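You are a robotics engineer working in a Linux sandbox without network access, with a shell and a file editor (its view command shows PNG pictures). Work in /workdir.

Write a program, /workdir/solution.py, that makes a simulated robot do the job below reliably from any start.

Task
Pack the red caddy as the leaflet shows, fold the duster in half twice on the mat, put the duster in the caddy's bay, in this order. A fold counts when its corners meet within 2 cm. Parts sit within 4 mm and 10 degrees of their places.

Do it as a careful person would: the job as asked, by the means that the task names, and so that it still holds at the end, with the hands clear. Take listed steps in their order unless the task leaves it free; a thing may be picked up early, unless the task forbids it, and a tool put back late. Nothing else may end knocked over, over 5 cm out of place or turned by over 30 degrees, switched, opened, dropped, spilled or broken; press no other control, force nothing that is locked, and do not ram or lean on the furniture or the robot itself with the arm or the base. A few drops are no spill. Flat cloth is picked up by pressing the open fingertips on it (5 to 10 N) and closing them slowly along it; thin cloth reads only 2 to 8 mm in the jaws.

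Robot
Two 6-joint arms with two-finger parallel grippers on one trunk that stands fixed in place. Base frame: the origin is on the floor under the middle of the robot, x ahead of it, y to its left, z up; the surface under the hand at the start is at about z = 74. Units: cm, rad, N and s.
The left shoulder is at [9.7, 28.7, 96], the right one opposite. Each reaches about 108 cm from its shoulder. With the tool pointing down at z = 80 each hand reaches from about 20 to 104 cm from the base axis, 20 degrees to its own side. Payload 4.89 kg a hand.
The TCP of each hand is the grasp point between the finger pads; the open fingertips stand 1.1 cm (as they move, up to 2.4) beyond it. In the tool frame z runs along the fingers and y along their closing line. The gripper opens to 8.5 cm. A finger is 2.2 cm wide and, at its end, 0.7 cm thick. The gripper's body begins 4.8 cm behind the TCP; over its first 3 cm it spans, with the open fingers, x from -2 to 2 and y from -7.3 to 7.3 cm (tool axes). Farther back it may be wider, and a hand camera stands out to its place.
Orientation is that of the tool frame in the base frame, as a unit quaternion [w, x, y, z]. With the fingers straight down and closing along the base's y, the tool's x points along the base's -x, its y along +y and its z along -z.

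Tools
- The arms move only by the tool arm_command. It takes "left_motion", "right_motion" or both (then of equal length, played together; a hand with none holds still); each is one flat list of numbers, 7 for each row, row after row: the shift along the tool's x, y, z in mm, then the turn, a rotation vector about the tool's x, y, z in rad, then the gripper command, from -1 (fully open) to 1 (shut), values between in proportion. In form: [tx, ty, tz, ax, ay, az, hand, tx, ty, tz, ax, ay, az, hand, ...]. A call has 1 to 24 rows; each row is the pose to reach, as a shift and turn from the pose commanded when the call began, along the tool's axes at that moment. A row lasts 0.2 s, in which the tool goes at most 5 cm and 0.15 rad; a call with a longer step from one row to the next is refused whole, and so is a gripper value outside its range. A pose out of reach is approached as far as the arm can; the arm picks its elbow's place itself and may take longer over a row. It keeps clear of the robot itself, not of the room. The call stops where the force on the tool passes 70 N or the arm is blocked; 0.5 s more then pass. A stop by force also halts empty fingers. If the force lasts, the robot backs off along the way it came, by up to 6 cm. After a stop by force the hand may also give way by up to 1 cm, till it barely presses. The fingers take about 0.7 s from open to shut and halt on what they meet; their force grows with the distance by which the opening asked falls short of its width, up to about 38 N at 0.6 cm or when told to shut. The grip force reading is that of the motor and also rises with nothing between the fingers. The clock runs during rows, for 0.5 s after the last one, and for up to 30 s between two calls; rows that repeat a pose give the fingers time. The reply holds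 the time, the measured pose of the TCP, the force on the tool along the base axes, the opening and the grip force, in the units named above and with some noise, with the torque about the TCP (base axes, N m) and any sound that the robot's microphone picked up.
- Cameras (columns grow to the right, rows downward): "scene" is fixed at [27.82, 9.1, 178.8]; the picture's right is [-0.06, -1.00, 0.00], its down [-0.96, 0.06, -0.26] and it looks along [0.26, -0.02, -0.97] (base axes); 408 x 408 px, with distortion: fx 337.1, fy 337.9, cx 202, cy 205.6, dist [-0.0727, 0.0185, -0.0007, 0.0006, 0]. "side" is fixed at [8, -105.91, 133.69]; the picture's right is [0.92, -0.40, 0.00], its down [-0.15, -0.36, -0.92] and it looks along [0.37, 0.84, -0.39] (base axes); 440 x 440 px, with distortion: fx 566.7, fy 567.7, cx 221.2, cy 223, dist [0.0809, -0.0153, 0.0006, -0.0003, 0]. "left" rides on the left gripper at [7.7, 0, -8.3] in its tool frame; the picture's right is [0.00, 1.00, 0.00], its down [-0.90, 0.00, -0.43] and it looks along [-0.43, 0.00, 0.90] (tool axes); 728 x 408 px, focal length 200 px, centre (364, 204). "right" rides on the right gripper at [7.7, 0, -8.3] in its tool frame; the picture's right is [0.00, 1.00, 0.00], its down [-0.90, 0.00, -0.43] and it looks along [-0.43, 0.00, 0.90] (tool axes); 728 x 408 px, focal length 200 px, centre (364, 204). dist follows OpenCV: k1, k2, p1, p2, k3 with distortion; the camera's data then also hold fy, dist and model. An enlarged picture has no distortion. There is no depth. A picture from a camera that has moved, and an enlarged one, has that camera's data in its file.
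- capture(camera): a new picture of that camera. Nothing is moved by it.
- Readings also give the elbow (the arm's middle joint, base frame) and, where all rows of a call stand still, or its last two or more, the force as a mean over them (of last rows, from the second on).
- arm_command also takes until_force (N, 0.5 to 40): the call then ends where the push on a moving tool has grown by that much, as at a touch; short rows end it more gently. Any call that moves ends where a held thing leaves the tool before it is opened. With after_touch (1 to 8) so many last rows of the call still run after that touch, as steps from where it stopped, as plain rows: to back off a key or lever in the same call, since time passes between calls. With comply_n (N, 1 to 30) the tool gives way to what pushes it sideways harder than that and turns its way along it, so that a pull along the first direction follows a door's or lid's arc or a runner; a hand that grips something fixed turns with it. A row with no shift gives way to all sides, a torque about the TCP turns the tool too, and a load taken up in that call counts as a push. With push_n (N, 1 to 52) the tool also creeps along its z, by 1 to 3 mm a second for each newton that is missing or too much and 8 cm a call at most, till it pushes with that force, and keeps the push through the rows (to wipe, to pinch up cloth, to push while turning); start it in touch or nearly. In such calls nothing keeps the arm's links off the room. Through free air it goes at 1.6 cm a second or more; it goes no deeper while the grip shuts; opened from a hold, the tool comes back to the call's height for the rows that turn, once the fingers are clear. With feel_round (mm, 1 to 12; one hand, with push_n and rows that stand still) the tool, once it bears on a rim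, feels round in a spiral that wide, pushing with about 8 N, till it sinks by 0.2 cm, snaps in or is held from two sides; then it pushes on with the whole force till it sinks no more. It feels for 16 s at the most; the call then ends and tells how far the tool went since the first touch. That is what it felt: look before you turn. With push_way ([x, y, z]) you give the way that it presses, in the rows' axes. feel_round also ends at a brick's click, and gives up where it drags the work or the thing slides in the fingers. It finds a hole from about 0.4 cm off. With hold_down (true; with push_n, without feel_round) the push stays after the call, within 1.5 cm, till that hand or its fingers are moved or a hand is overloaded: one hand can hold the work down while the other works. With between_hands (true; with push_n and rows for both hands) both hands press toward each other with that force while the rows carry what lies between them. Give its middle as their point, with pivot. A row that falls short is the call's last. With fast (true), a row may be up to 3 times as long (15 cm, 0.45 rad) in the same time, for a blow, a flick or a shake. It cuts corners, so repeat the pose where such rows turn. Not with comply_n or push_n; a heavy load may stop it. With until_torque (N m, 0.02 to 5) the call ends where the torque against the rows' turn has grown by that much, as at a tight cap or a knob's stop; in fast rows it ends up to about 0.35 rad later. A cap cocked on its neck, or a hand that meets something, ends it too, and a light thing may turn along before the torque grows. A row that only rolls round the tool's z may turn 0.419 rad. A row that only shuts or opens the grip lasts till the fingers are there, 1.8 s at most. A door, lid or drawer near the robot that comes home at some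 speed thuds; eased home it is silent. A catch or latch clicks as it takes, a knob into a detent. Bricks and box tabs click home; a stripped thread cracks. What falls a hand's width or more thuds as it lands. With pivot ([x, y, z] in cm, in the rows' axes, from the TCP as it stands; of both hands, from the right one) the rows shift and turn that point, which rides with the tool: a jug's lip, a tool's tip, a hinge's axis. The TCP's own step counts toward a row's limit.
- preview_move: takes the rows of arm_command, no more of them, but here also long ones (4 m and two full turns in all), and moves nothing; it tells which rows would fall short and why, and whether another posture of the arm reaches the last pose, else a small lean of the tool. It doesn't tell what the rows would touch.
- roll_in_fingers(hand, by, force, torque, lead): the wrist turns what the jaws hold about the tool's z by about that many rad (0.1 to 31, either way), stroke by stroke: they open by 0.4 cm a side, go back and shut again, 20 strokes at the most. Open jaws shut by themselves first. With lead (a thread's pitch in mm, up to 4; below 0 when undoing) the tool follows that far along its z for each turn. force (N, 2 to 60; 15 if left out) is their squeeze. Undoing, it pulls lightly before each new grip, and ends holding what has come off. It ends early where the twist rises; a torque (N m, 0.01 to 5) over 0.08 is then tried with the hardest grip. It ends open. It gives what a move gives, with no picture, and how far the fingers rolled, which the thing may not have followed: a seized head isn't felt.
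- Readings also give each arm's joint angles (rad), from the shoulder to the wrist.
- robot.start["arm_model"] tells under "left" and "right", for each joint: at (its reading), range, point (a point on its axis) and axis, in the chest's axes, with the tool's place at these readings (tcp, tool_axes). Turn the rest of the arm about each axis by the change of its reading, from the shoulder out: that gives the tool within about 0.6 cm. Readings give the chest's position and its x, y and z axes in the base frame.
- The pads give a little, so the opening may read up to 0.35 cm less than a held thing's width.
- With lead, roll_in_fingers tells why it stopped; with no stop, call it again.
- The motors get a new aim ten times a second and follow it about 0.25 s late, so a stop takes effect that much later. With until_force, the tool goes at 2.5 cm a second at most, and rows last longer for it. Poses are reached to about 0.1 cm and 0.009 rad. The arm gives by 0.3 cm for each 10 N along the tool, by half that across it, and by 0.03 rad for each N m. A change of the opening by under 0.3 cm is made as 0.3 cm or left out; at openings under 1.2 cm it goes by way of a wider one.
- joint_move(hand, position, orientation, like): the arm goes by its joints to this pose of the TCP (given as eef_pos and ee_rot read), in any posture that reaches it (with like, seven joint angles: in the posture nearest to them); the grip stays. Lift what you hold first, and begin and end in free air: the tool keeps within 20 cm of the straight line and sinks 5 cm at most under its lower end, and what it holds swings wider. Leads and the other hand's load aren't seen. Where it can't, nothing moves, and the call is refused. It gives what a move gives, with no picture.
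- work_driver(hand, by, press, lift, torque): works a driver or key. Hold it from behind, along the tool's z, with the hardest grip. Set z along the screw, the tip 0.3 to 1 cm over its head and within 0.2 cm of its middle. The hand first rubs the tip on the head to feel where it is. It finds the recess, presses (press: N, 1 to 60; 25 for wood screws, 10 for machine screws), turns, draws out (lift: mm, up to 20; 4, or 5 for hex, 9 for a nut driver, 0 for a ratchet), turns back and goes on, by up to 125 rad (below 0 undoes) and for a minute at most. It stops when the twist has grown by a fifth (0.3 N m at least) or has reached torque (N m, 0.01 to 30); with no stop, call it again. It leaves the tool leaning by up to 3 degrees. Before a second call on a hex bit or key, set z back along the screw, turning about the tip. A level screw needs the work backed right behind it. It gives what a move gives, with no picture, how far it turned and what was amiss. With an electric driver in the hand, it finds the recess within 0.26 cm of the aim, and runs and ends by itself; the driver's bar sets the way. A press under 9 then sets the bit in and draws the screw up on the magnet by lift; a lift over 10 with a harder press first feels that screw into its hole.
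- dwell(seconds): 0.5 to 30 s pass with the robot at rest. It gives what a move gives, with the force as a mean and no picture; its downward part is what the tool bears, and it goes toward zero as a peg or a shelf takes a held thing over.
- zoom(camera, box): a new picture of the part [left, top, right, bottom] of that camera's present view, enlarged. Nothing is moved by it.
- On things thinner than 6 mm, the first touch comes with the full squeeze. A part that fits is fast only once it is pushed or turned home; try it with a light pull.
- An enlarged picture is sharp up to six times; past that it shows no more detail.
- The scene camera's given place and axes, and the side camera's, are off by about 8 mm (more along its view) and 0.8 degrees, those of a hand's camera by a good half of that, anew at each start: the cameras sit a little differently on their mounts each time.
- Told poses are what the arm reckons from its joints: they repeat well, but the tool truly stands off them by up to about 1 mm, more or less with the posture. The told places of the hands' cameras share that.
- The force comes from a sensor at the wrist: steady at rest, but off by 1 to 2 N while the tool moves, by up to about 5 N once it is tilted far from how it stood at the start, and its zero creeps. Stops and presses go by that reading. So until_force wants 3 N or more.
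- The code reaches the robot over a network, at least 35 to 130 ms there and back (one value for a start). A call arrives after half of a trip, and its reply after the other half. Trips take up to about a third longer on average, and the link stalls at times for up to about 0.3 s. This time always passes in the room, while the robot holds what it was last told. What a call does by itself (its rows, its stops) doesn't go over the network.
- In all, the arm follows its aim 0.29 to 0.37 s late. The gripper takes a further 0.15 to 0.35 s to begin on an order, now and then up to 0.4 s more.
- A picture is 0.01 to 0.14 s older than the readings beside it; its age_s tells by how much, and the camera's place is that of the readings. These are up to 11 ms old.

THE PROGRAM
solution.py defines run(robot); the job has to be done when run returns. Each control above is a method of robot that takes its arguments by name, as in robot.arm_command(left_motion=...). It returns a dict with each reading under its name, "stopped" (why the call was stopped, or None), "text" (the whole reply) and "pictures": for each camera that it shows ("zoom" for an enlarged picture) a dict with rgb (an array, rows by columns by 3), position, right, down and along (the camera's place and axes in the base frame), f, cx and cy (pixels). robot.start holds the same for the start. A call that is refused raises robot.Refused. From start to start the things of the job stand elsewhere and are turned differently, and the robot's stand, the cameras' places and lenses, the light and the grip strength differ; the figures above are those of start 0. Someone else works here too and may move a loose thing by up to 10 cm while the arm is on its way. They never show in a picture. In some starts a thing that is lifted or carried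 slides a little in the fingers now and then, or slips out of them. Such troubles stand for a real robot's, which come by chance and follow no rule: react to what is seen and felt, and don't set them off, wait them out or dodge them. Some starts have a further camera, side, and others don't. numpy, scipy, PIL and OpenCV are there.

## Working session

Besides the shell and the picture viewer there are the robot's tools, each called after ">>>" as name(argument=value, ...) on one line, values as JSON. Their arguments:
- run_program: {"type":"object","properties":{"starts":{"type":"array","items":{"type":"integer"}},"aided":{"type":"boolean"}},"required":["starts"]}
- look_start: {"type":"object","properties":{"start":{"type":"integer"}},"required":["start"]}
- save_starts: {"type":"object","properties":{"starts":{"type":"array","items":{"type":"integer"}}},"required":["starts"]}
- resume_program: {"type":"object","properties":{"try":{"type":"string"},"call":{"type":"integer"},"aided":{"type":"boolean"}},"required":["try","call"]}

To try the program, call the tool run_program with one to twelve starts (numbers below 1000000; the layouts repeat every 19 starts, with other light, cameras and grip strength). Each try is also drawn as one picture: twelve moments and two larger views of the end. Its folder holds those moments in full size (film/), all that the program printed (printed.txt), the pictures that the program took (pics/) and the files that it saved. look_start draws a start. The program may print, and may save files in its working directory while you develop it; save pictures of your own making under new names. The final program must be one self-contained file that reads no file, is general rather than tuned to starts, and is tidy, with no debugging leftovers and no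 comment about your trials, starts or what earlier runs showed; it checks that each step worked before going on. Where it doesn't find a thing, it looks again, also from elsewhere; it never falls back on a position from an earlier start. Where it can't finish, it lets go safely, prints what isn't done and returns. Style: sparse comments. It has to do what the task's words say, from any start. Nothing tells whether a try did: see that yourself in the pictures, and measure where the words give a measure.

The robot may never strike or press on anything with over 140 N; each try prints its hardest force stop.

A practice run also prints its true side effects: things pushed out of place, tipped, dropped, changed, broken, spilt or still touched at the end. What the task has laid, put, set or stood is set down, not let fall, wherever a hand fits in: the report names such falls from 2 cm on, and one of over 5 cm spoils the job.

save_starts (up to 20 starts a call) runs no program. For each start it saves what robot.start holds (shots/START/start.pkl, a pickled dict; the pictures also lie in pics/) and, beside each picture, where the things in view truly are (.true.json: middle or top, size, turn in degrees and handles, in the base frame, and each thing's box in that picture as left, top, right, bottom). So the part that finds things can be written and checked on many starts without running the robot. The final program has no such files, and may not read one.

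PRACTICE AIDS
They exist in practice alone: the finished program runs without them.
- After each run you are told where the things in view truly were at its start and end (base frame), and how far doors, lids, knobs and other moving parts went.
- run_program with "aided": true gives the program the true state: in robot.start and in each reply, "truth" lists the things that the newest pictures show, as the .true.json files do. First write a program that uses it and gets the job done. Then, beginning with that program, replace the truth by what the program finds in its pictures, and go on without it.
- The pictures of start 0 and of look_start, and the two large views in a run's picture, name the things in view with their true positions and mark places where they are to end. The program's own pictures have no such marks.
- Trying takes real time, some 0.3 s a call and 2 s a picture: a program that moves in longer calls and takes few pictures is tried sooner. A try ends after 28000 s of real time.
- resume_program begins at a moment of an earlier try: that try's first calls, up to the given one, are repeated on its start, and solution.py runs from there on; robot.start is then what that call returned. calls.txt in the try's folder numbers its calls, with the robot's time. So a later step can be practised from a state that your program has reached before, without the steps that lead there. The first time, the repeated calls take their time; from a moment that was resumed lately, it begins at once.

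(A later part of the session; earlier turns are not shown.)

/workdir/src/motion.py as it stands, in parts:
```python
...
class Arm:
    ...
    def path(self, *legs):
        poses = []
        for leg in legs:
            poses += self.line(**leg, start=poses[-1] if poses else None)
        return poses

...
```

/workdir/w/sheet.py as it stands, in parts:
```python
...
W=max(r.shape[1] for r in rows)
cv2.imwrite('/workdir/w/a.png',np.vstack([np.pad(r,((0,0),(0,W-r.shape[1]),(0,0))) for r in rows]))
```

>>> run_program(starts=[0,1,2,3,5,6,7,8,10,11,14,18], aided=true)

```text
start 0: the program ran to its end; ended at 291 s after 97 calls; force stops 0; side effects: none; picture: runs/016_start0/film.png
truly, at the start (base frame, cm): breakdown caddy middle [56.3, -24.0, 75.3], turned -90.0 degrees; chain lube can middle [66.0, -3.5, 79.4], turned -90.0 degrees; brake fluid bottle middle [66.0, 18.5, 78.4], turned -90.0 degrees; bulb carton middle [66.0, 7.5, 77.3], turned -90.0 degrees; patch tin middle [55.5, 7.5, 75.7], turned -90.0 degrees; fuse carton middle [45.5, -3.5, 75.6], turned -90.0 degrees; tape roll middle [55.5, 18.5, 75.4], turned -90.0 degrees; spark plug carton middle [55.5, -3.5, 75.6], turned -90.0 degrees; box spanner middle [45.5, 12.5, 75.5], turned -90.0 degrees; duster middle [71.2, 39.6, 75.9], its own corners [[62.3, 42.9, 74.5], [66.5, 39.5, 74.1], [67.9, 34.3, 75.4], [75.4, 49.8, 74.1]], 27% lying open; mat top [55.5, 7.5, 74.5], turned -90.0 degrees; caddy's bay top [47.7, -23.9, 74.3], turned -90.0 degrees; rubber mat middle [55.5, 7.5, 74.2], turned -90.0 degrees; leaflet middle [85.9, 1.3, 87.3], turned -90.0 degrees
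truly, at the end (base frame, cm): breakdown caddy middle [56.3, -24.0, 75.3], turned -90.0 degrees; chain lube can middle [70.9, -17.9, 80.3], turned -90.0 degrees; brake fluid bottle middle [70.9, -24.5, 79.7], turned -90.0 degrees; bulb carton middle [70.9, -30.2, 78.2], turned -90.0 degrees; patch tin middle [64.8, -18.0, 76.6], turned -100.0 degrees; fuse carton middle [64.9, -24.2, 76.5], turned -90.0 degrees; tape roll middle [64.9, -30.3, 76.3], turned -90.0 degrees; spark plug carton middle [59.3, -19.4, 76.9], turned -90.0 degrees; box spanner middle [59.3, -28.9, 76.9], turned -90.0 degrees; duster middle [46.2, -24.1, 75.1], its own corners [[51.2, -17.8, 76.3], [52.2, -19.8, 74.5], [52.5, -16.4, 74.5], [51.3, -15.8, 74.8]], 27% lying open; mat top [55.5, 7.5, 74.5], turned -90.0 degrees; caddy's bay top [47.7, -23.9, 74.3], turned -90.0 degrees; rubber mat middle [55.5, 7.5, 74.2], turned -90.0 degrees
[356, '02', 335, '23', 714] lay 0 X
fold1 424 [3.0, 3.1]
P1 0.96
fold2 216 [1.7, 2.1, 2.6, 2.9, 3.1, 3.7]
pat [1.7, 1.9, 2.3, 3.0, 3.0, 3.9]
carry 0.85
bay [1.4, 2.5, 2.6, 2.9, 3.4, 4.1]

start 1: the program ran to its end; ended at 382 s after 131 calls; force stops 0; side effects: none; picture: runs/016_start1/film.png
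truly, at the start (base frame, cm): breakdown caddy middle [55.0, -39.9, 75.3], turned -90.0 degrees; chain lube can middle [64.7, -18.7, 79.4], turned -90.0 degrees; brake fluid bottle middle [64.5, 3.3, 78.4], turned -90.0 degrees; bulb carton middle [64.6, -7.7, 77.3], turned -90.0 degrees; patch tin middle [54.1, -7.8, 75.7], turned -90.0 degrees; fuse carton middle [44.2, -18.9, 75.6], turned -90.0 degrees; tape roll middle [54.0, 3.2, 75.4], turned -90.0 degrees; spark plug carton middle [54.2, -18.8, 75.6], turned -90.0 degrees; box spanner middle [44.0, -2.9, 75.5], turned -90.0 degrees; duster middle [71.8, 25.6, 75.9], its own corners [[65.6, 32.8, 75.6], [69.7, 25.7, 74.1], [67.7, 20.9, 74.8], [77.0, 33.2, 74.1]], 25% lying open; mat top [54.1, -7.8, 74.5], turned -90.0 degrees; caddy's bay top [46.4, -39.9, 74.3], turned -90.0 degrees; rubber mat middle [54.1, -7.8, 74.2], turned -90.0 degrees; leaflet middle [85.7, -12.3, 87.3], turned -91.0 degrees
truly, at the end (base frame, cm): breakdown caddy middle [55.0, -39.9, 75.3], turned -90.0 degrees; chain lube can middle [69.5, -33.7, 80.3], turned -89.0 degrees; brake fluid bottle middle [69.6, -39.9, 79.3], turned -90.0 degrees; bulb carton middle [69.6, -46.1, 78.2], turned -90.0 degrees; patch tin middle [63.6, -33.9, 76.6], turned -89.0 degrees; fuse carton middle [63.6, -40.0, 76.5], turned -89.0 degrees; tape roll middle [54.0, 3.2, 75.4], turned -90.0 degrees; spark plug carton middle [58.1, -35.3, 77.0], turned -90.0 degrees; box spanner middle [58.1, -44.8, 76.4], turned -90.0 degrees; duster middle [49.9, -11.3, 75.5], its own corners [[48.7, -14.8, 75.5], [38.7, -22.2, 76.0], [54.2, -2.0, 74.9], [56.4, 1.9, 74.6]], 43% lying open; mat top [54.1, -7.8, 74.5], turned -90.0 degrees; caddy's bay top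 [46.4, -39.9, 74.3], turned -90.0 degrees; rubber mat middle [54.1, -7.8, 74.2], turned -90.0 degrees
[318, '02', 341, '12', 600, '01', 661, '12', 565, 's', 571, 's', 329, 's', 329] lay 1 X

start 2: the program ran to its end; ended at 473 s after 173 calls; force stops 0; side effects: none; picture: runs/016_start2/film.png
truly, at the start (base frame, cm): breakdown caddy middle [49.9, -32.5, 75.3], turned -91.0 degrees; chain lube can middle [61.0, -13.5, 79.4], turned -90.0 degrees; brake fluid bottle middle [61.0, 8.5, 78.4], turned -90.0 degrees; bulb carton middle [61.0, -2.5, 77.3], turned -90.0 degrees; patch tin middle [50.5, -2.5, 75.7], turned -90.0 degrees; fuse carton middle [40.5, -13.5, 75.6], turned -90.0 degrees; tape roll middle [50.5, 8.5, 75.4], turned -90.0 degrees; spark plug carton middle [50.5, -13.5, 75.6], turned -90.0 degrees; box spanner middle [40.5, 2.5, 75.5], turned -90.0 degrees; duster middle [63.1, 28.6, 75.9], its own corners [[56.5, 35.2, 75.5], [61.1, 28.3, 74.1], [57.8, 23.9, 74.4], [68.7, 35.8, 74.1]], 25% lying open; mat top [50.5, -2.5, 74.5], turned -90.0 degrees; caddy's bay top [41.3, -32.4, 74.3], turned -91.0 degrees; leaflet middle [81.0, -8.5, 87.3], turned -92.0 degrees; rubber mat middle [50.5, -2.5, 74.2], turned -90.0 degrees
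truly, at the end (base frame, cm): breakdown caddy middle [49.9, -32.5, 75.3], turned -91.0 degrees; chain lube can middle [64.5, -26.6, 80.3], turned -91.0 degrees; brake fluid bottle middle [64.4, -32.8, 80.3], turned -91.0 degrees; bulb carton middle [64.3, -39.0, 78.2], turned -91.0 degrees; patch tin middle [58.5, -26.6, 76.6], turned -91.0 degrees; fuse carton middle [58.5, -32.9, 76.5], turned -91.0 degrees; tape roll middle [58.4, -38.8, 76.3], turned -89.0 degrees; spark plug carton middle [52.9, -28.0, 76.5], turned -91.0 degrees; box spanner middle [52.9, -37.5, 76.9], turned -91.0 degrees; duster middle [42.9, -33.7, 76.0], its own corners [[51.8, -32.1, 76.8], [46.1, -25.6, 74.7], [42.8, -27.0, 74.8], [48.2, -34.1, 74.5]], 25% lying open; mat top [50.5, -2.5, 74.5], turned -90.0 degrees; caddy's bay top [41.3, -32.4, 74.3], turned -91.0 degrees; rubber mat middle [50.5, -2.5, 74.2], turned -90.0 degrees
[326, '02', 328, '01', 342, '12', 338, '02', 339, '12', 354, '01', 716] lay 2 X
fold1 349 [1.3, 2.2]
P1 0.35
P2 0.53
fold2 215 [2.1, 3.5, 9.8, 9.8, 10.1, 10.8]
pat [2.1, 3.5, 9.8, 9.8, 10.1, 10.8]
carry 0.35
bay [3.6, 4.7, 8.8, 8.9, 8.9, 10.5]

start 3: the program ran to its end; ended at 313 s after 98 calls; force stops 0; side effects: none; picture: runs/016_start3/film.png
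truly, at the start (base frame, cm): breakdown caddy middle [70.0, -34.3, 75.3], turned -86.0 degrees; chain lube can middle [81.0, -13.5, 79.4], turned -90.0 degrees; brake fluid bottle middle [81.0, 8.5, 78.4], turned -90.0 degrees; bulb carton middle [81.0, -2.5, 77.3], turned -90.0 degrees; patch tin middle [70.5, -2.5, 75.7], turned -90.0 degrees; fuse carton middle [60.5, -13.5, 75.6], turned -90.0 degrees; tape roll middle [70.5, 8.5, 75.4], turned -90.0 degrees; spark plug carton middle [70.5, -13.5, 75.6], turned -90.0 degrees; box spanner middle [60.5, 2.5, 75.5], turned -90.0 degrees; duster middle [78.6, 28.3, 75.8], its own corners [[70.7, 33.3, 76.7], [76.2, 28.5, 74.2], [73.7, 23.4, 74.6], [85.8, 36.0, 74.1]], 27% lying open; mat top [70.5, -2.5, 74.5], turned -90.0 degrees; caddy's bay top [61.4, -34.9, 74.3], turned -86.0 degrees; rubber mat middle [70.5, -2.5, 74.2], turned -90.0 degrees
truly, at the end (base frame, cm): breakdown caddy middle [70.0, -34.3, 75.3], turned -86.0 degrees; chain lube can middle [82.6, -16.5, 76.2], turned 2.0 degrees; brake fluid bottle middle [84.5, -33.1, 79.3], turned -86.0 degrees; bulb carton middle [85.0, -39.4, 78.2], turned -86.0 degrees; patch tin middle [78.0, -27.7, 76.6], turned -86.0 degrees; fuse carton middle [78.5, -34.0, 76.5], turned -86.0 degrees; tape roll middle [79.0, -40.0, 76.3], turned -93.0 degrees; spark plug carton middle [72.6, -29.5, 77.0], turned -86.0 degrees; box spanner middle [73.3, -38.9, 76.9], turned -86.0 degrees; duster middle [61.2, -35.0, 75.9], its own corners [[69.2, -28.3, 75.3], [66.5, -29.4, 75.7], [62.9, -31.9, 74.8], [64.8, -33.8, 75.3]], 26% lying open; mat top [70.5, -2.5, 74.5], turned -90.0 degrees; caddy's bay top [61.4, -34.9, 74.3], turned -86.0 degrees; rubber mat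 middle [70.5, -2.5, 74.2], turned -90.0 degrees
[262, '02', 377, '03', 740] lay 0 Y
fold1 362 [1.3, 2.4]
fold2 226 [1.2, 3.5, 3.9, 4.8, 5.2, 5.8]
pat [1.2, 3.5, 3.9, 4.9, 5.2, 6.4]
carry 0.4
bay [2.7, 2.9, 4.5, 4.7, 7.0, 7.3]

start 5: the program ran to its end; ended at 440 s after 147 calls; force stops 0; side effects: none; picture: runs/016_start5/film.png
truly, at the start (base frame, cm): breakdown caddy middle [60.2, -28.7, 75.3], turned -90.0 degrees; chain lube can middle [71.0, -8.5, 79.4], turned -90.0 degrees; brake fluid bottle middle [71.0, 13.5, 78.4], turned -90.0 degrees; bulb carton middle [71.0, 2.5, 77.3], turned -90.0 degrees; patch tin middle [60.5, 2.5, 75.7], turned -90.0 degrees; fuse carton middle [50.5, -8.5, 75.6], turned -90.0 degrees; tape roll middle [60.5, 13.5, 75.4], turned -90.0 degrees; spark plug carton middle [60.5, -8.5, 75.6], turned -90.0 degrees; box spanner middle [50.5, 7.5, 75.5], turned -90.0 degrees; duster middle [76.6, 35.6, 75.8], its own corners [[68.4, 39.9, 76.0], [74.2, 35.1, 74.1], [72.6, 29.3, 75.3], [81.1, 46.1, 74.0]], 29% lying open; mat top [60.5, 2.5, 74.5], turned -90.0 degrees; caddy's bay top [51.6, -28.7, 74.3], turned -90.0 degrees; rubber mat middle [60.5, 2.5, 74.2], turned -90.0 degrees; leaflet middle [91.2, -1.6, 87.3], turned -85.0 degrees
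truly, at the end (base frame, cm): breakdown caddy middle [60.2, -28.7, 75.3], turned -90.0 degrees; chain lube can middle [74.7, -22.5, 80.3], turned -90.0 degrees; brake fluid bottle middle [74.7, -28.6, 79.8], turned -90.0 degrees; bulb carton middle [74.8, -35.0, 78.2], turned -90.0 degrees; patch tin middle [68.7, -22.7, 76.6], turned -90.0 degrees; fuse carton middle [68.8, -29.0, 77.0], turned -90.0 degrees; tape roll middle [68.8, -34.9, 76.3], turned -90.0 degrees; spark plug carton middle [63.1, -24.1, 77.0], turned -90.0 degrees; box spanner middle [63.1, -33.6, 76.9], turned -90.0 degrees; duster middle [63.5, 1.7, 74.7], its own corners [[49.4, 14.8, 74.7], [53.1, -10.2, 76.3], [73.3, -10.1, 76.0], [73.9, 14.5, 76.8]], 87% lying open; mat top [60.5, 2.5, 74.5], turned -90.0 degrees; caddy's bay top [51.6, -28.7, 74.3], turned -90.0 degrees; rubber mat middle [60.5, 2.5, 74.2], turned -90.0 degrees
[265, '02', 365, '23', 278, 's', 192, '01', 594, 's', 267, '02', 405, '23', 674] lay 1 Y

start 6: the program ran to its end; ended at 260 s after 85 calls; force stops 0; side effects: none; picture: runs/016_start6/film.png
truly, at the start (base frame, cm): breakdown caddy middle [70.2, -39.2, 75.3], turned -92.0 degrees; chain lube can middle [81.0, -18.5, 79.4], turned -90.0 degrees; brake fluid bottle middle [81.0, 3.5, 78.4], turned -90.0 degrees; bulb carton middle [81.0, -7.5, 77.3], turned -90.0 degrees; patch tin middle [70.5, -7.5, 75.7], turned -90.0 degrees; fuse carton middle [60.5, -18.5, 75.6], turned -90.0 degrees; tape roll middle [70.5, 3.5, 75.4], turned -90.0 degrees; spark plug carton middle [70.5, -18.5, 75.6], turned -90.0 degrees; box spanner middle [60.5, -2.5, 75.5], turned -90.0 degrees; duster middle [86.0, 26.5, 75.9], its own corners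 [[78.4, 31.8, 75.6], [84.0, 25.6, 74.1], [84.3, 19.1, 78.2], [90.0, 36.2, 73.9]], 26% lying open; mat top [70.5, -7.5, 74.5], turned -90.0 degrees; caddy's bay top [61.7, -38.9, 74.3], turned -92.0 degrees; rubber mat middle [70.5, -7.5, 74.2], turned -90.0 degrees
truly, at the end (base frame, cm): breakdown caddy middle [70.2, -39.2, 75.3], turned -92.0 degrees; chain lube can middle [85.0, -33.5, 80.3], turned -92.0 degrees; brake fluid bottle middle [84.7, -39.7, 79.3], turned -92.0 degrees; bulb carton middle [88.0, -3.2, 76.2], turned 180.0 degrees; patch tin middle [79.0, -33.4, 76.6], turned -92.0 degrees; fuse carton middle [78.7, -39.7, 76.5], turned -92.0 degrees; tape roll middle [78.6, -45.6, 76.3], turned -92.0 degrees; spark plug carton middle [73.3, -34.7, 76.5], turned -92.0 degrees; box spanner middle [73.0, -44.2, 76.9], turned -92.0 degrees; duster middle [61.7, -39.4, 75.9], its own corners [[70.6, -37.8, 74.5], [68.7, -34.5, 74.5], [62.9, -40.1, 75.2], [63.2, -40.5, 74.5]], 26% lying open; mat top [70.5, -7.5, 74.5], turned -90.0 degrees; caddy's bay top [61.7, -38.9, 74.3], turned -92.0 degrees; rubber mat middle [70.5, -7.5, 74.2], turned -90.0 degrees
[238, '03', 723] lay 2 Y
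fold1 346 [2.2, 2.5]
fold2 208 [2.1, 4.6, 6.5, 7.4, 9.8, 11.2]
pat [2.0, 4.6, 6.5, 7.4, 9.8, 11.2]
carry 0.4
bay [0.9, 3.8, 7.9, 8.1, 8.1, 8.1]

start 7: the program ran to its end; ended at 271 s after 90 calls; force stops 0; side effects: none; picture: runs/016_start7/film.png
truly, at the start (base frame, cm): breakdown caddy middle [61.5, -28.5, 75.3], turned -90.0 degrees; chain lube can middle [71.0, -8.5, 79.4], turned -90.0 degrees; brake fluid bottle middle [71.0, 13.5, 78.4], turned -90.0 degrees; bulb carton middle [71.0, 2.5, 77.3], turned -90.0 degrees; patch tin middle [60.5, 2.5, 75.7], turned -90.0 degrees; fuse carton middle [50.5, -8.5, 75.6], turned -90.0 degrees; tape roll middle [60.5, 13.5, 75.4], turned -90.0 degrees; spark plug carton middle [60.5, -8.5, 75.6], turned -90.0 degrees; box spanner middle [50.5, 7.5, 75.5], turned -90.0 degrees; duster middle [77.4, 34.6, 76.0], its own corners [[70.3, 40.4, 75.8], [75.2, 34.4, 74.3], [72.9, 29.0, 74.1], [83.1, 41.6, 74.1]], 24% lying open; mat top [60.5, 2.5, 74.5], turned -90.0 degrees; caddy's bay top [52.9, -28.5, 74.3], turned -90.0 degrees; rubber mat middle [60.5, 2.5, 74.2], turned -90.0 degrees
truly, at the end (base frame, cm): breakdown caddy middle [61.5, -28.5, 75.3], turned -90.0 degrees; chain lube can middle [76.0, -22.3, 80.3], turned -90.0 degrees; brake fluid bottle middle [76.1, -28.5, 79.3], turned -90.0 degrees; bulb carton middle [76.2, -34.7, 78.2], turned -90.0 degrees; patch tin middle [70.0, -22.3, 76.6], turned -91.0 degrees; fuse carton middle [70.0, -28.7, 76.5], turned -90.0 degrees; tape roll middle [70.1, -34.8, 76.3], turned -90.0 degrees; spark plug carton middle [64.4, -23.9, 76.5], turned -90.0 degrees; box spanner middle [64.5, -33.4, 76.9], turned -90.0 degrees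; duster middle [52.5, -30.7, 75.7], its own corners [[56.6, -24.4, 74.9], [59.0, -25.7, 75.3], [57.3, -24.0, 75.8], [59.9, -25.9, 75.3]], 21% lying open; mat top [60.5, 2.5, 74.5], turned -90.0 degrees; caddy's bay top [52.9, -28.5, 74.3], turned -90.0 degrees; rubber mat middle [60.5, 2.5, 74.2], turned -90.0 degrees; leaflet middle [91.4, -4.9, 87.3], turned -89.0 degrees
[299, '02', 360, '12', 749] lay 0 V
fold1 390 [1.5, 1.8]
fold2 88 [1.2, 1.8, 2.1, 3.0, 3.8, 4.2]
pat [1.2, 1.8, 2.1, 3.0, 3.8, 4.2]
carry 0.65
bay [0.9, 1.2, 2.5, 2.8, 3.3, 3.6]

start 8: the program ran to its end; ended at 472 s after 155 calls; force stops 0; side effects: none; picture: runs/016_start8/film.png
truly, at the start (base frame, cm): breakdown caddy middle [59.8, -34.3, 75.3], turned -90.0 degrees; chain lube can middle [71.0, -13.5, 79.4], turned -90.0 degrees; brake fluid bottle middle [71.0, 8.5, 78.4], turned -90.0 degrees; bulb carton middle [71.0, -2.5, 77.3], turned -90.0 degrees; patch tin middle [60.5, -2.5, 75.7], turned -90.0 degrees; fuse carton middle [50.5, -13.5, 75.6], turned -90.0 degrees; tape roll middle [60.5, 8.5, 75.4], turned -90.0 degrees; spark plug carton middle [60.5, -13.5, 75.6], turned -90.0 degrees; box spanner middle [50.5, 2.5, 75.5], turned -90.0 degrees; duster middle [70.9, 31.8, 76.0], its own corners [[62.8, 33.5, 76.2], [68.0, 30.8, 74.1], [69.2, 24.9, 74.7], [73.6, 41.0, 73.9]], 24% lying open; mat top [60.5, -2.5, 74.5], turned -90.0 degrees; caddy's bay top [51.2, -34.3, 74.3], turned -90.0 degrees; rubber mat middle [60.5, -2.5, 74.2], turned -90.0 degrees; leaflet middle [90.9, -7.8, 87.3], turned -89.0 degrees
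truly, at the end (base frame, cm): breakdown caddy middle [59.8, -34.3, 75.3], turned -90.0 degrees; chain lube can middle [74.3, -28.1, 80.3], turned -90.0 degrees; brake fluid bottle middle [75.0, -34.3, 77.8], turned -91.0 degrees; bulb carton middle [74.3, -40.6, 78.2], turned -90.0 degrees; patch tin middle [68.3, -28.3, 76.6], turned -90.0 degrees; fuse carton middle [68.3, -34.6, 76.5], turned -90.0 degrees; tape roll middle [68.3, -40.6, 76.3], turned -90.0 degrees; spark plug carton middle [62.8, -29.7, 76.5], turned -91.0 degrees; box spanner middle [62.7, -39.2, 76.4], turned -90.0 degrees; duster middle [62.6, -1.8, 74.7], its own corners [[49.9, 12.2, 74.6], [71.6, 10.2, 76.0], [72.1, -15.1, 76.6], [49.7, -14.3, 75.5]], 90% lying open; mat top [60.5, -2.5, 74.5], turned -90.0 degrees; caddy's bay top [51.2, -34.3, 74.3], turned -90.0 degrees; rubber mat middle [60.5, -2.5, 74.2], turned -90.0 degrees
[240, '23', 668, '01', 281, '01', 549, '03', 643, '12', 689, '03', 681, '12', 699] lay 1 V

start 10: the program ran to its end; ended at 281 s after 97 calls; force stops 0; side effects: none; picture: runs/016_start10/film.png
truly, at the start (base frame, cm): breakdown caddy middle [65.7, -28.6, 75.3], turned -88.0 degrees; chain lube can middle [76.0, -8.5, 79.4], turned -90.0 degrees; brake fluid bottle middle [76.0, 13.5, 78.4], turned -90.0 degrees; bulb carton middle [76.0, 2.5, 77.3], turned -90.0 degrees; patch tin middle [65.5, 2.5, 75.7], turned -90.0 degrees; fuse carton middle [55.5, -8.5, 75.6], turned -90.0 degrees; tape roll middle [65.5, 13.5, 75.4], turned -90.0 degrees; spark plug carton middle [65.5, -8.5, 75.6], turned -90.0 degrees; box spanner middle [55.5, 7.5, 75.5], turned -90.0 degrees; duster middle [80.2, 34.2, 76.0], its own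 corners [[75.9, 44.9, 74.1], [78.5, 35.0, 74.1], [76.0, 28.8, 74.3], [84.8, 44.1, 74.1]], 29% lying open; mat top [65.5, 2.5, 74.5], turned -90.0 degrees; caddy's bay top [57.1, -28.9, 74.3], turned -88.0 degrees; rubber mat middle [65.5, 2.5, 74.2], turned -90.0 degrees; leaflet middle [95.5, -3.0, 87.3], turned -90.0 degrees
truly, at the end (base frame, cm): breakdown caddy middle [65.7, -28.6, 75.3], turned -88.0 degrees; chain lube can middle [80.0, -22.0, 80.3], turned -88.0 degrees; brake fluid bottle middle [80.2, -28.2, 79.3], turned -88.0 degrees; bulb carton middle [80.4, -34.4, 78.2], turned -88.0 degrees; patch tin middle [74.0, -22.3, 76.6], turned -88.0 degrees; fuse carton middle [74.3, -28.5, 76.5], turned -88.0 degrees; tape roll middle [74.6, -34.6, 76.3], turned -88.0 degrees; spark plug carton middle [68.5, -23.9, 76.5], turned -88.0 degrees; box spanner middle [68.8, -33.4, 76.9], turned -88.0 degrees; duster middle [68.5, 6.5, 75.0], its own corners [[69.7, 16.7, 76.4], [69.6, 16.4, 75.8], [66.6, 12.5, 77.0], [67.8, 12.7, 74.9]], 30% lying open; mat top [65.5, 2.5, 74.5], turned -90.0 degrees; caddy's bay top [57.1, -28.9, 74.3], turned -88.0 degrees; rubber mat middle [65.5, 2.5, 74.2], turned -90.0 degrees; leaflet middle [95.5, -3.0, 87.3], turned -90.0 degrees
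[290, '12', 695, '03', 722] lay 2 V
fold1 291 [0.8, 2.5]
fold2 41 [0.7, 2.4, 4.2, 4.7, 5.1, 5.3]
pat [0.7, 2.4, 4.2, 4.7, 5.1, 5.3]
carry 3.41
bay [0.7, 2.4, 4.2, 4.7, 5.1, 5.3]

start 11: the program ran to its end; ended at 383 s after 125 calls; force stops 3, the hardest at 70 N; side effects: none; picture: runs/016_start11/film.png
truly, at the start (base frame, cm): breakdown caddy middle [59.5, -23.7, 75.3], turned -92.0 degrees; chain lube can middle [69.9, -3.6, 79.4], turned -90.0 degrees; brake fluid bottle middle [69.8, 18.4, 78.4], turned -90.0 degrees; bulb carton middle [69.8, 7.4, 77.3], turned -90.0 degrees; patch tin middle [59.3, 7.3, 75.7], turned -90.0 degrees; fuse carton middle [49.4, -3.7, 75.6], turned -90.0 degrees; tape roll middle [59.3, 18.3, 75.4], turned -90.0 degrees; spark plug carton middle [59.4, -3.7, 75.6], turned -90.0 degrees; box spanner middle [49.3, 12.3, 75.5], turned -90.0 degrees; duster middle [75.3, 39.5, 76.0], its own corners [[68.7, 46.4, 75.6], [72.9, 40.0, 74.1], [71.0, 34.6, 74.4], [81.7, 48.0, 74.1]], 28% lying open; mat top [59.3, 7.3, 74.5], turned -90.0 degrees; caddy's bay top [50.9, -23.4, 74.3], turned -92.0 degrees; rubber mat middle [59.3, 7.3, 74.2], turned -90.0 degrees; leaflet middle [89.5, 0.8, 87.3], turned -90.0 degrees
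truly, at the end (base frame, cm): breakdown caddy middle [59.5, -23.7, 75.3], turned -92.0 degrees; chain lube can middle [74.2, -18.1, 80.3], turned -92.0 degrees; brake fluid bottle middle [74.0, -24.2, 79.8], turned -92.0 degrees; bulb carton middle [73.9, -30.4, 78.2], turned -92.0 degrees; patch tin middle [68.3, -18.0, 76.6], turned -92.0 degrees; fuse carton middle [68.1, -24.3, 77.0], turned -92.0 degrees; tape roll middle [67.9, -30.3, 76.3], turned -91.0 degrees; spark plug carton middle [62.7, -19.2, 77.0], turned -92.0 degrees; box spanner middle [51.2, -7.6, 75.5], turned -129.0 degrees; duster middle [53.4, -23.7, 76.5], its own corners [[55.7, -18.4, 75.1], [51.3, -22.4, 74.5], [58.2, -15.5, 75.4], [61.8, -22.2, 79.1]], 22% lying open; mat top [59.3, 7.3, 74.5], turned -90.0 degrees; caddy's bay top [50.9, -23.4, 74.3], turned -92.0 degrees; rubber mat middle [59.3, 7.3, 74.2], turned -90.0 degrees
[317, '02', 357, '01', 670, '23', 741] lay 1 X
fold1 378 [2.0, 2.9]
P1 0.21
P2 0.91
fold2 224 [2.0, 3.0, 4.8, 6.5, 7.4, 9.3]
pat [2.0, 3.0, 4.8, 6.5, 7.4, 9.3]
carry 1.04
bay [3.8, 6.0, 8.2, 8.5, 9.8, 11.5]

start 14: the program ran to its end; ended at 562 s after 193 calls; force stops 0; side effects: none; picture: runs/016_start14/film.png
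truly, at the start (base frame, cm): breakdown caddy middle [66.5, -23.5, 75.3], turned -90.0 degrees; chain lube can middle [74.3, -4.5, 79.4], turned -92.0 degrees; brake fluid bottle middle [75.2, 17.5, 78.4], turned -92.0 degrees; bulb carton middle [74.8, 6.5, 77.3], turned -92.0 degrees; patch tin middle [64.3, 6.9, 75.7], turned -92.0 degrees; fuse carton middle [53.8, -3.6, 75.6], turned -92.0 degrees; tape roll middle [64.8, 17.9, 75.4], turned -92.0 degrees; spark plug carton middle [63.8, -4.1, 75.6], turned -92.0 degrees; box spanner middle [54.5, 12.3, 75.5], turned -92.0 degrees; duster middle [82.8, 41.7, 75.8], its own corners [[74.4, 44.3, 74.8], [80.2, 41.4, 74.1], [80.6, 36.0, 75.6], [85.3, 52.6, 72.8]], 28% lying open; mat top [64.3, 6.9, 74.5], turned -92.0 degrees; caddy's bay top [57.9, -23.5, 74.3], turned -90.0 degrees; rubber mat middle [64.3, 6.9, 74.2], turned -92.0 degrees; leaflet middle [95.6, 2.2, 87.3], turned -90.0 degrees
truly, at the end (base frame, cm): breakdown caddy middle [66.5, -23.5, 75.3], turned -90.0 degrees; chain lube can middle [81.1, -17.2, 80.3], turned -94.0 degrees; brake fluid bottle middle [59.7, 0.8, 75.9], turned -140.0 degrees; bulb carton middle [81.1, -29.6, 78.2], turned -90.0 degrees; patch tin middle [75.0, -17.5, 76.6], turned -91.0 degrees; fuse carton middle [75.1, -23.8, 76.5], turned -90.0 degrees; tape roll middle [75.2, -29.8, 76.3], turned -100.0 degrees; spark plug carton middle [69.4, -18.9, 76.5], turned -90.0 degrees; box spanner middle [69.5, -28.4, 76.4], turned -90.0 degrees; duster middle [60.5, -21.8, 76.5], its own corners [[63.7, -17.8, 78.5], [62.4, -16.9, 76.7], [67.2, -14.4, 78.1], [60.3, -14.0, 76.2]], 23% lying open; mat top [64.3, 6.9, 74.5], turned -92.0 degrees; caddy's bay top [57.9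, -23.5, 74.3], turned -90.0 degrees; rubber mat middle [64.3, 6.9, 74.2], turned -92.0 degrees
[285, '02', 303, '02', 319, '23', 658, '03', 672, '23', 698, '01', 705] lay 2 X
fold1 356 [0.4, 0.9]
P1 0.32
P2 0.36
P3 0.32
fold2 214 [1.2, 4.0, 7.8, 8.5, 10.9, 11.8]
pat [1.0, 4.0, 7.6, 8.3, 10.7, 11.5]
carry 0.41
bay [2.4, 3.6, 4.9, 5.6, 5.6, 7.2]

start 18: the program ran to its end; ended at 303 s after 97 calls; force stops 0; side effects: none; picture: runs/016_start18/film.png
truly, at the start (base frame, cm): breakdown caddy middle [70.8, -29.0, 75.3], turned -93.0 degrees; chain lube can middle [81.0, -8.5, 79.4], turned -90.0 degrees; brake fluid bottle middle [81.0, 13.5, 78.4], turned -90.0 degrees; bulb carton middle [81.0, 2.5, 77.3], turned -90.0 degrees; patch tin middle [70.5, 2.5, 75.7], turned -90.0 degrees; fuse carton middle [60.5, -8.5, 75.6], turned -90.0 degrees; tape roll middle [70.5, 13.5, 75.4], turned -90.0 degrees; spark plug carton middle [70.5, -8.5, 75.6], turned -90.0 degrees; box spanner middle [60.5, 7.5, 75.5], turned -90.0 degrees; duster middle [84.7, 35.7, 76.0], its own corners [[74.9, 38.7, 74.8], [82.6, 35.5, 74.1], [81.9, 29.7, 74.1], [90.3, 44.6, 74.1]], 26% lying open; mat top [70.5, 2.5, 74.5], turned -90.0 degrees; caddy's bay top [62.3, -28.6, 74.3], turned -93.0 degrees; rubber mat middle [70.5, 2.5, 74.2], turned -90.0 degrees; leaflet middle [100.5, -3.0, 87.3], turned -90.0 degrees
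truly, at the end (base frame, cm): breakdown caddy middle [70.8, -29.0, 75.3], turned -93.0 degrees; chain lube can middle [85.8, -23.6, 80.3], turned -92.0 degrees; brake fluid bottle middle [87.2, 13.6, 75.9], turned -90.0 degrees; bulb carton middle [85.0, -36.1, 78.2], turned -93.0 degrees; patch tin middle [79.7, -23.4, 76.6], turned -93.0 degrees; fuse carton middle [79.3, -29.7, 76.5], turned -93.0 degrees; tape roll middle [79.1, -35.7, 76.3], turned -93.0 degrees; spark plug carton middle [74.1, -24.6, 76.5], turned -93.0 degrees; box spanner middle [73.7, -34.1, 76.4], turned -93.0 degrees; duster middle [60.8, -28.8, 75.5], its own corners [[67.7, -23.0, 75.8], [67.3, -23.1, 75.8], [65.3, -23.7, 74.5], [63.9, -24.1, 74.6]], 22% lying open; mat top [70.5, 2.5, 74.5], turned -90.0 degrees; caddy's bay top [62.3, -28.6, 74.3], turned -93.0 degrees; rubber mat middle [70.5, 2.5, 74.2], turned -90.0 degrees
[240, '02', 350, '12', 745] lay 0 Y
fold1 388 [0.4, 1.0]
fold2 190 [0.6, 0.9, 2.8, 3.2, 3.6, 4.0]
pat [0.6, 1.0, 2.6, 3.1, 3.5, 4.1]
carry 0.95
bay [0.4, 1.5, 2.5, 2.8, 3.7, 4.1]
```

```bash
cd /workdir; cat > w/last.py <<'E'
import sys,glob,cv2,numpy as np,os
run=sys.argv[1]; size=int(sys.argv[2]); n=int(sys.argv[3]); starts=sys.argv[4:]
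rows=[]
for s in starts:
    fs=[f for f in sorted(glob.glob(f'/workdir/runs/{run}_start{s}/pics/*zoom.png')) if cv2.imread(f).shape[:2]==(408,408)][-n:]
    ims=[]
    for f in fs:
        i=cv2.resize(cv2.imread(f),(size,size),interpolation=cv2.INTER_AREA); cv2.putText(i,s+':'+os.path.basename(f)[:3],(3,14),0,0.5,(255,0,255),1); ims.append(i)
    rows.append(np.hstack(ims))
W=max(r.shape[1] for r in rows)
cv2.imwrite('/workdir/w/a.png',np.vstack([np.pad(r,((0,0),(0,W-r.shape[1]),(0,0))) for r in rows]))
E
python w/last.py 016 300 4 0 2 3 7 18; for s in 0 2 3 6 7 18; do echo == $s; tac runs/016_start$s/log.txt | sed '/^round/q' | tac | grep -vE "touch|quad|^pat" | cut -c1-150; done
```

```text
== 0
round 2 area 714 t 195.5 [[45.9, 25.8, 75.2], [42.4, -0.5, 76.0], [68.6, -4.0, 74.7], [69.1, 18.9, 74.6]] 0.93
   gather [('left', 0.22, np.float64(5.7)), ('right', 0.22, np.float64(6.0))] 205.4
   lifted t 210.6 [[56.4, 26.4, 80.0], [36.4, 8.9, 80.4], [36.5, 7.5, 77.2], [56.0, 25.0, 77.8]] 0.1
   shaken t 214.5 [[56.6, 26.1, 79.9], [37.3, 8.0, 80.2], [37.9, 6.1, 77.1], [56.3, 24.7, 77.8]] 0.11
   laid [0.22, 0.22] t 219.1 [[61.2, 21.6, 75.9], [42.3, 2.7, 76.1], [39.6, 4.2, 75.7], [58.8, 22.9, 74.6]] 0.54
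fold1 t 226.1 [[61.2, 21.6, 75.9], [42.3, 2.7, 76.1], [39.6, 4.2, 75.7], [58.8, 22.9, 74.6]] 0.56
   gather [('left', 0.96, np.float64(5.8))] 233.3
   gather [('right', 0.7, np.float64(6.6))] 242.6
   lifted t 247.4 [[69.8, 12.6, 79.6], [64.8, 11.0, 79.7], [65.4, 14.3, 79.2], [68.1, 15.1, 79.9]] 0.09
   laid [0.93, 0.3] t 251.9 [[62.2, 12.9, 76.4], [62.3, 11.9, 74.6], [63.0, 14.7, 74.6], [61.6, 15.4, 74.6]] 0.28
fold2 t 258.0 [[62.0, 13.0, 76.4], [62.3, 11.9, 74.6], [62.9, 14.7, 74.6], [61.4, 15.5, 74.7]] 0.29
   gather [('right', 0.85, np.float64(6.9))] 274.8
   lifted t 281.4 [[57.0, -17.4, 81.9], [53.0, -19.8, 79.6], [54.2, -16.3, 80.0], [55.9, -16.1, 81.3]] 0.09
   laid [0.55] t 285.0 [[51.4, -17.8, 76.1], [52.2, -19.8, 74.5], [52.5, -16.4, 74.5], [51.1, -15.8, 74.6]] 0.24
bay t 291.2 [[51.2, -17.8, 76.3], [52.2, -19.8, 74.5], [52.5, -16.4, 74.5], [51.3, -15.8, 74.8]] 0.27
== 2
round 6 area 716 t 371.0 [[64.1, 8.9, 76.7], [38.9, 5.7, 75.3], [42.2, -21.2, 75.4], [65.2, -15.4, 75.1]] 0.93
   gather [('left', 0.4, np.float64(6.2)), ('right', 0.68, np.float64(11.0))] 381.2
   lifted t 387.7 [[52.4, 14.8, 80.3], [49.9, 16.0, 80.5], [31.8, -3.7, 79.9], [34.0, -3.1, 80.3]] 0.11
   shaken t 391.6 [[52.3, 15.0, 80.3], [49.7, 16.2, 80.6], [31.8, -3.7, 79.9], [33.9, -3.1, 80.3]] 0.11
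   laid [0.4, 0.29] t 396.1 [[55.9, 11.2, 74.6], [55.4, 10.8, 75.8], [36.4, -8.1, 75.7], [38.3, -7.4, 75.5]] 0.44
fold1 t 403.3 [[56.0, 11.2, 74.6], [55.4, 10.7, 75.7], [36.2, -7.9, 75.6], [38.3, -7.4, 75.5]] 0.46
   gather [('left', 0.35, np.float64(9.3))] 410.5
   gather [('left', 0.53, np.float64(16.7))] 417.5
   gather [('right', 0.59, np.float64(7.6))] 427.2
   lifted t 432.3 [[63.8, -2.7, 75.7], [63.4, 4.6, 82.6], [60.8, 6.0, 80.8], [61.8, -3.1, 76.5]] 0.11
   laid [0.33, 0.33] t 436.8 [[60.8, -3.2, 74.6], [54.1, 5.2, 75.5], [56.1, 5.7, 74.9], [57.5, -4.0, 74.6]] 0.27
fold2 t 443.1 [[60.9, -3.2, 74.6], [54.2, 5.2, 75.5], [56.2, 5.7, 74.9], [57.5, -4.0, 74.6]] 0.29
   gather [('right', 0.35, np.float64(5.6))] 457.7
   lifted t 464.3 [[51.5, -31.8, 77.5], [51.6, -25.3, 84.3], [44.8, -26.4, 80.0], [48.8, -33.9, 77.4]] 0.13
   laid [0.33] t 467.4 [[51.5, -31.9, 76.7], [45.4, -25.8, 74.8], [42.8, -27.0, 74.9], [48.2, -34.0, 74.5]] 0.21
bay t 472.9 [[51.8, -32.1, 76.8], [46.1, -25.6, 74.7], [42.8, -27.0, 74.8], [48.2, -34.1, 74.5]] 0.25
== 3
round 2 area 740 t 223.0 [[84.7, 11.4, 74.7], [59.4, 9.3, 75.6], [60.0, -14.5, 74.6], [84.0, -13.5, 77.0]] 0.95
   gather [('left', 0.56, np.float64(7.2)), ('right', 0.44, np.float64(7.0))] 233.9
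   lifted t 239.4 [[71.8, 16.2, 79.7], [69.9, 16.3, 81.8], [54.1, -3.2, 79.2], [53.4, -3.2, 79.2]] 0.09
   shaken t 243.3 [[72.1, 15.8, 79.7], [70.2, 16.4, 81.8], [54.4, -3.5, 79.3], [53.6, -3.4, 79.2]] 0.09
   laid [0.24, 0.28] t 247.9 [[76.3, 12.1, 75.0], [76.8, 10.0, 76.0], [56.5, -6.1, 75.0], [57.3, -6.8, 75.6]] 0.48
fold1 t 251.4 [[76.3, 12.1, 75.0], [76.8, 10.0, 76.0], [56.5, -6.1, 74.8], [57.3, -6.7, 75.6]] 0.51
   gather [('right', 0.36, np.float64(7.0)), ('left', 0.36, np.float64(9.3))] 263.4
   lifted t 268.3 [[82.2, 9.1, 84.4], [84.1, 8.1, 85.9], [77.8, 2.1, 82.0], [78.4, 3.3, 81.9]] 0.17
   laid [0.32, 0.24] t 272.8 [[75.7, 5.2, 74.6], [71.6, 8.4, 75.5], [72.5, 2.8, 75.1], [72.3, 3.9, 74.6]] 0.28
fold2 t 279.8 [[75.6, 5.1, 74.6], [71.9, 8.6, 75.5], [72.5, 2.8, 75.1], [72.3, 3.9, 74.6]] 0.29
   gather [('right', 0.4, np.float64(7.3))] 295.6
   lifted t 302.2 [[68.4, -28.7, 74.8], [67.1, -28.6, 77.9], [66.4, -30.8, 80.2], [67.0, -33.4, 79.8]] 0.12
   laid [0.36] t 305.9 [[69.3, -28.3, 75.3], [66.5, -29.4, 75.6], [63.0, -31.9, 74.9], [64.8, -33.5, 75.6]] 0.25
bay t 312.9 [[69.2, -28.3, 75.3], [66.5, -29.4, 75.7], [62.9, -31.9, 74.8], [64.8, -33.8, 75.3]] 0.26
== 6
round 1 area 723 t 173.7 [[84.3, 5.2, 76.2], [58.6, 4.7, 74.6], [57.6, -21.3, 74.6], [83.8, -20.1, 74.6]] 0.91
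   gather [('left', 0.61, np.float64(8.0)), ('right', 0.35, np.float64(5.7))] 183.6
   lifted t 189.1 [[72.8, 9.5, 80.0], [71.7, 9.5, 79.0], [51.2, -8.4, 80.2], [52.9, -8.0, 80.6]] 0.12
   shaken t 192.9 [[72.6, 9.8, 79.9], [71.4, 9.9, 79.1], [51.2, -8.5, 80.2], [52.9, -8.1, 80.5]] 0.12
   laid [0.24, 0.35] t 197.5 [[77.1, 6.6, 74.6], [74.9, 7.0, 74.6], [56.2, -13.2, 74.6], [58.6, -12.5, 74.9]] 0.48
fold1 t 200.8 [[77.1, 6.6, 74.6], [74.9, 7.0, 74.6], [56.2, -13.1, 74.6], [58.6, -12.4, 75.0]] 0.5
   gather [('right', 0.19, np.float64(5.0)), ('left', 0.4, np.float64(6.1))] 213.2
   lifted t 217.9 [[81.6, 3.1, 84.3], [82.1, 2.2, 86.2], [75.6, -5.6, 80.3], [77.2, -3.2, 80.8]] 0.19
   laid [0.35, 0.19] t 222.4 [[72.8, 4.5, 74.6], [71.1, 3.2, 74.6], [71.2, -6.6, 75.0], [73.7, -2.8, 74.6]] 0.26
fold2 t 229.3 [[72.7, 4.5, 74.6], [71.1, 3.2, 74.6], [71.2, -6.6, 75.0], [73.7, -2.8, 74.7]] 0.28
   gather [('right', 0.4, np.float64(5.0))] 242.5
   lifted t 249.0 [[70.6, -37.7, 74.5], [68.6, -34.6, 74.5], [67.0, -39.4, 79.1], [66.4, -40.0, 79.1]] 0.11
   laid [0.35] t 252.6 [[70.6, -37.8, 74.5], [68.7, -34.5, 74.5], [63.0, -40.0, 75.2], [63.2, -40.6, 74.5]] 0.24
bay t 259.7 [[70.6, -37.8, 74.5], [68.7, -34.5, 74.5], [62.9, -40.1, 75.2], [63.2, -40.5, 74.5]] 0.26
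== 7
round 2 area 749 t 197.0 [[46.9, 14.8, 74.6], [73.3, 15.0, 74.6], [75.3, -11.0, 76.1], [48.3, -12.0, 74.6]] 0.97
   gather [('left', 0.23, np.float64(7.4)), ('right', 0.99, np.float64(5.5))] 207.9
   lifted t 213.4 [[62.5, 19.8, 80.0], [62.2, 19.7, 80.6], [43.9, 0.8, 78.5], [42.7, 1.2, 80.1]] 0.11
   shaken t 217.3 [[62.4, 20.0, 79.9], [62.1, 19.8, 80.6], [43.9, 0.7, 78.5], [42.7, 1.1, 80.2]] 0.11
   laid [0.23, 0.88] t 221.8 [[66.1, 16.7, 75.1], [66.3, 15.2, 75.0], [45.6, -1.3, 74.6], [46.5, -2.5, 74.9]] 0.5
fold1 t 224.6 [[66.0, 16.7, 75.2], [66.2, 15.2, 75.1], [45.7, -1.5, 74.6], [46.7, -3.0, 74.9]] 0.52
   gather [('right', 0.36, np.float64(2.7))] 235.1
   laid t 239.6 [[65.7, 16.5, 75.4], [66.4, 15.6, 75.3], [61.2, 10.9, 80.2], [62.6, 10.1, 81.4]] 0.25
fold2 t 242.2 [[65.7, 16.5, 75.6], [66.4, 15.6, 75.3], [67.0, 17.0, 76.7], [69.8, 17.2, 75.7]] 0.28
   gather [('right', 0.65, np.float64(9.4))] 252.1
   lifted t 259.1 [[60.0, -24.3, 81.0], [60.0, -25.8, 77.6], [63.6, -24.2, 81.7], [61.5, -25.9, 77.9]] 0.11
   laid [0.44] t 262.8 [[56.4, -24.6, 74.8], [58.9, -25.9, 75.3], [57.0, -24.3, 75.6], [59.6, -26.0, 75.3]] 0.2
bay t 270.5 [[56.6, -24.4, 74.9], [59.0, -25.7, 75.3], [57.3, -24.0, 75.8], [59.9, -25.9, 75.3]] 0.21
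== 18
round 2 area 745 t 208.1 [[57.9, 15.0, 75.5], [83.2, 14.4, 77.2], [84.9, -10.7, 74.7], [59.5, -12.1, 75.0]] 0.95
   gather [('left', 0.27, np.float64(5.1)), ('right', 0.48, np.float64(5.9))] 219.8
   lifted t 225.4 [[71.8, 21.5, 80.3], [70.9, 20.5, 80.4], [52.8, 1.6, 79.3], [52.3, 2.5, 78.5]] 0.12
   shaken t 229.4 [[71.5, 21.7, 80.3], [70.7, 20.6, 80.5], [52.6, 1.8, 79.3], [52.1, 2.8, 78.6]] 0.11
   laid [0.27, 0.24] t 234.1 [[76.8, 16.8, 75.7], [76.2, 15.9, 75.5], [56.2, -1.6, 75.3], [56.1, -1.4, 75.6]] 0.49
fold1 t 237.8 [[76.8, 16.8, 75.7], [76.2, 16.0, 75.5], [56.2, -1.6, 75.2], [56.1, -1.3, 75.5]] 0.51
   gather [('right', 0.37, np.float64(4.6)), ('left', 0.68, np.float64(4.9))] 253.3
   lifted t 258.2 [[86.8, 11.1, 83.2], [86.4, 10.6, 83.2], [79.5, 11.1, 82.3], [78.9, 11.3, 83.3]] 0.13
   laid [0.61, 0.37] t 262.8 [[75.9, 10.6, 75.5], [75.4, 10.3, 75.5], [73.0, 11.2, 74.6], [72.1, 11.2, 74.6]] 0.22
fold2 t 269.8 [[76.0, 10.6, 75.5], [75.5, 10.3, 75.5], [73.0, 11.2, 74.6], [72.1, 11.2, 74.6]] 0.25
   gather [('right', 0.95, np.float64(9.7))] 286.2
   lifted t 293.0 [[71.1, -22.5, 80.6], [70.8, -23.0, 80.3], [66.5, -23.5, 79.3], [65.3, -23.7, 79.3]] 0.09
   laid [0.44] t 296.8 [[67.3, -22.8, 76.0], [66.9, -22.9, 76.0], [65.3, -23.7, 74.5], [63.9, -24.1, 74.6]] 0.2
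bay t 302.9 [[67.7, -23.0, 75.8], [67.3, -23.1, 75.8], [65.3, -23.7, 74.5], [63.9, -24.1, 74.6]] 0.22
```

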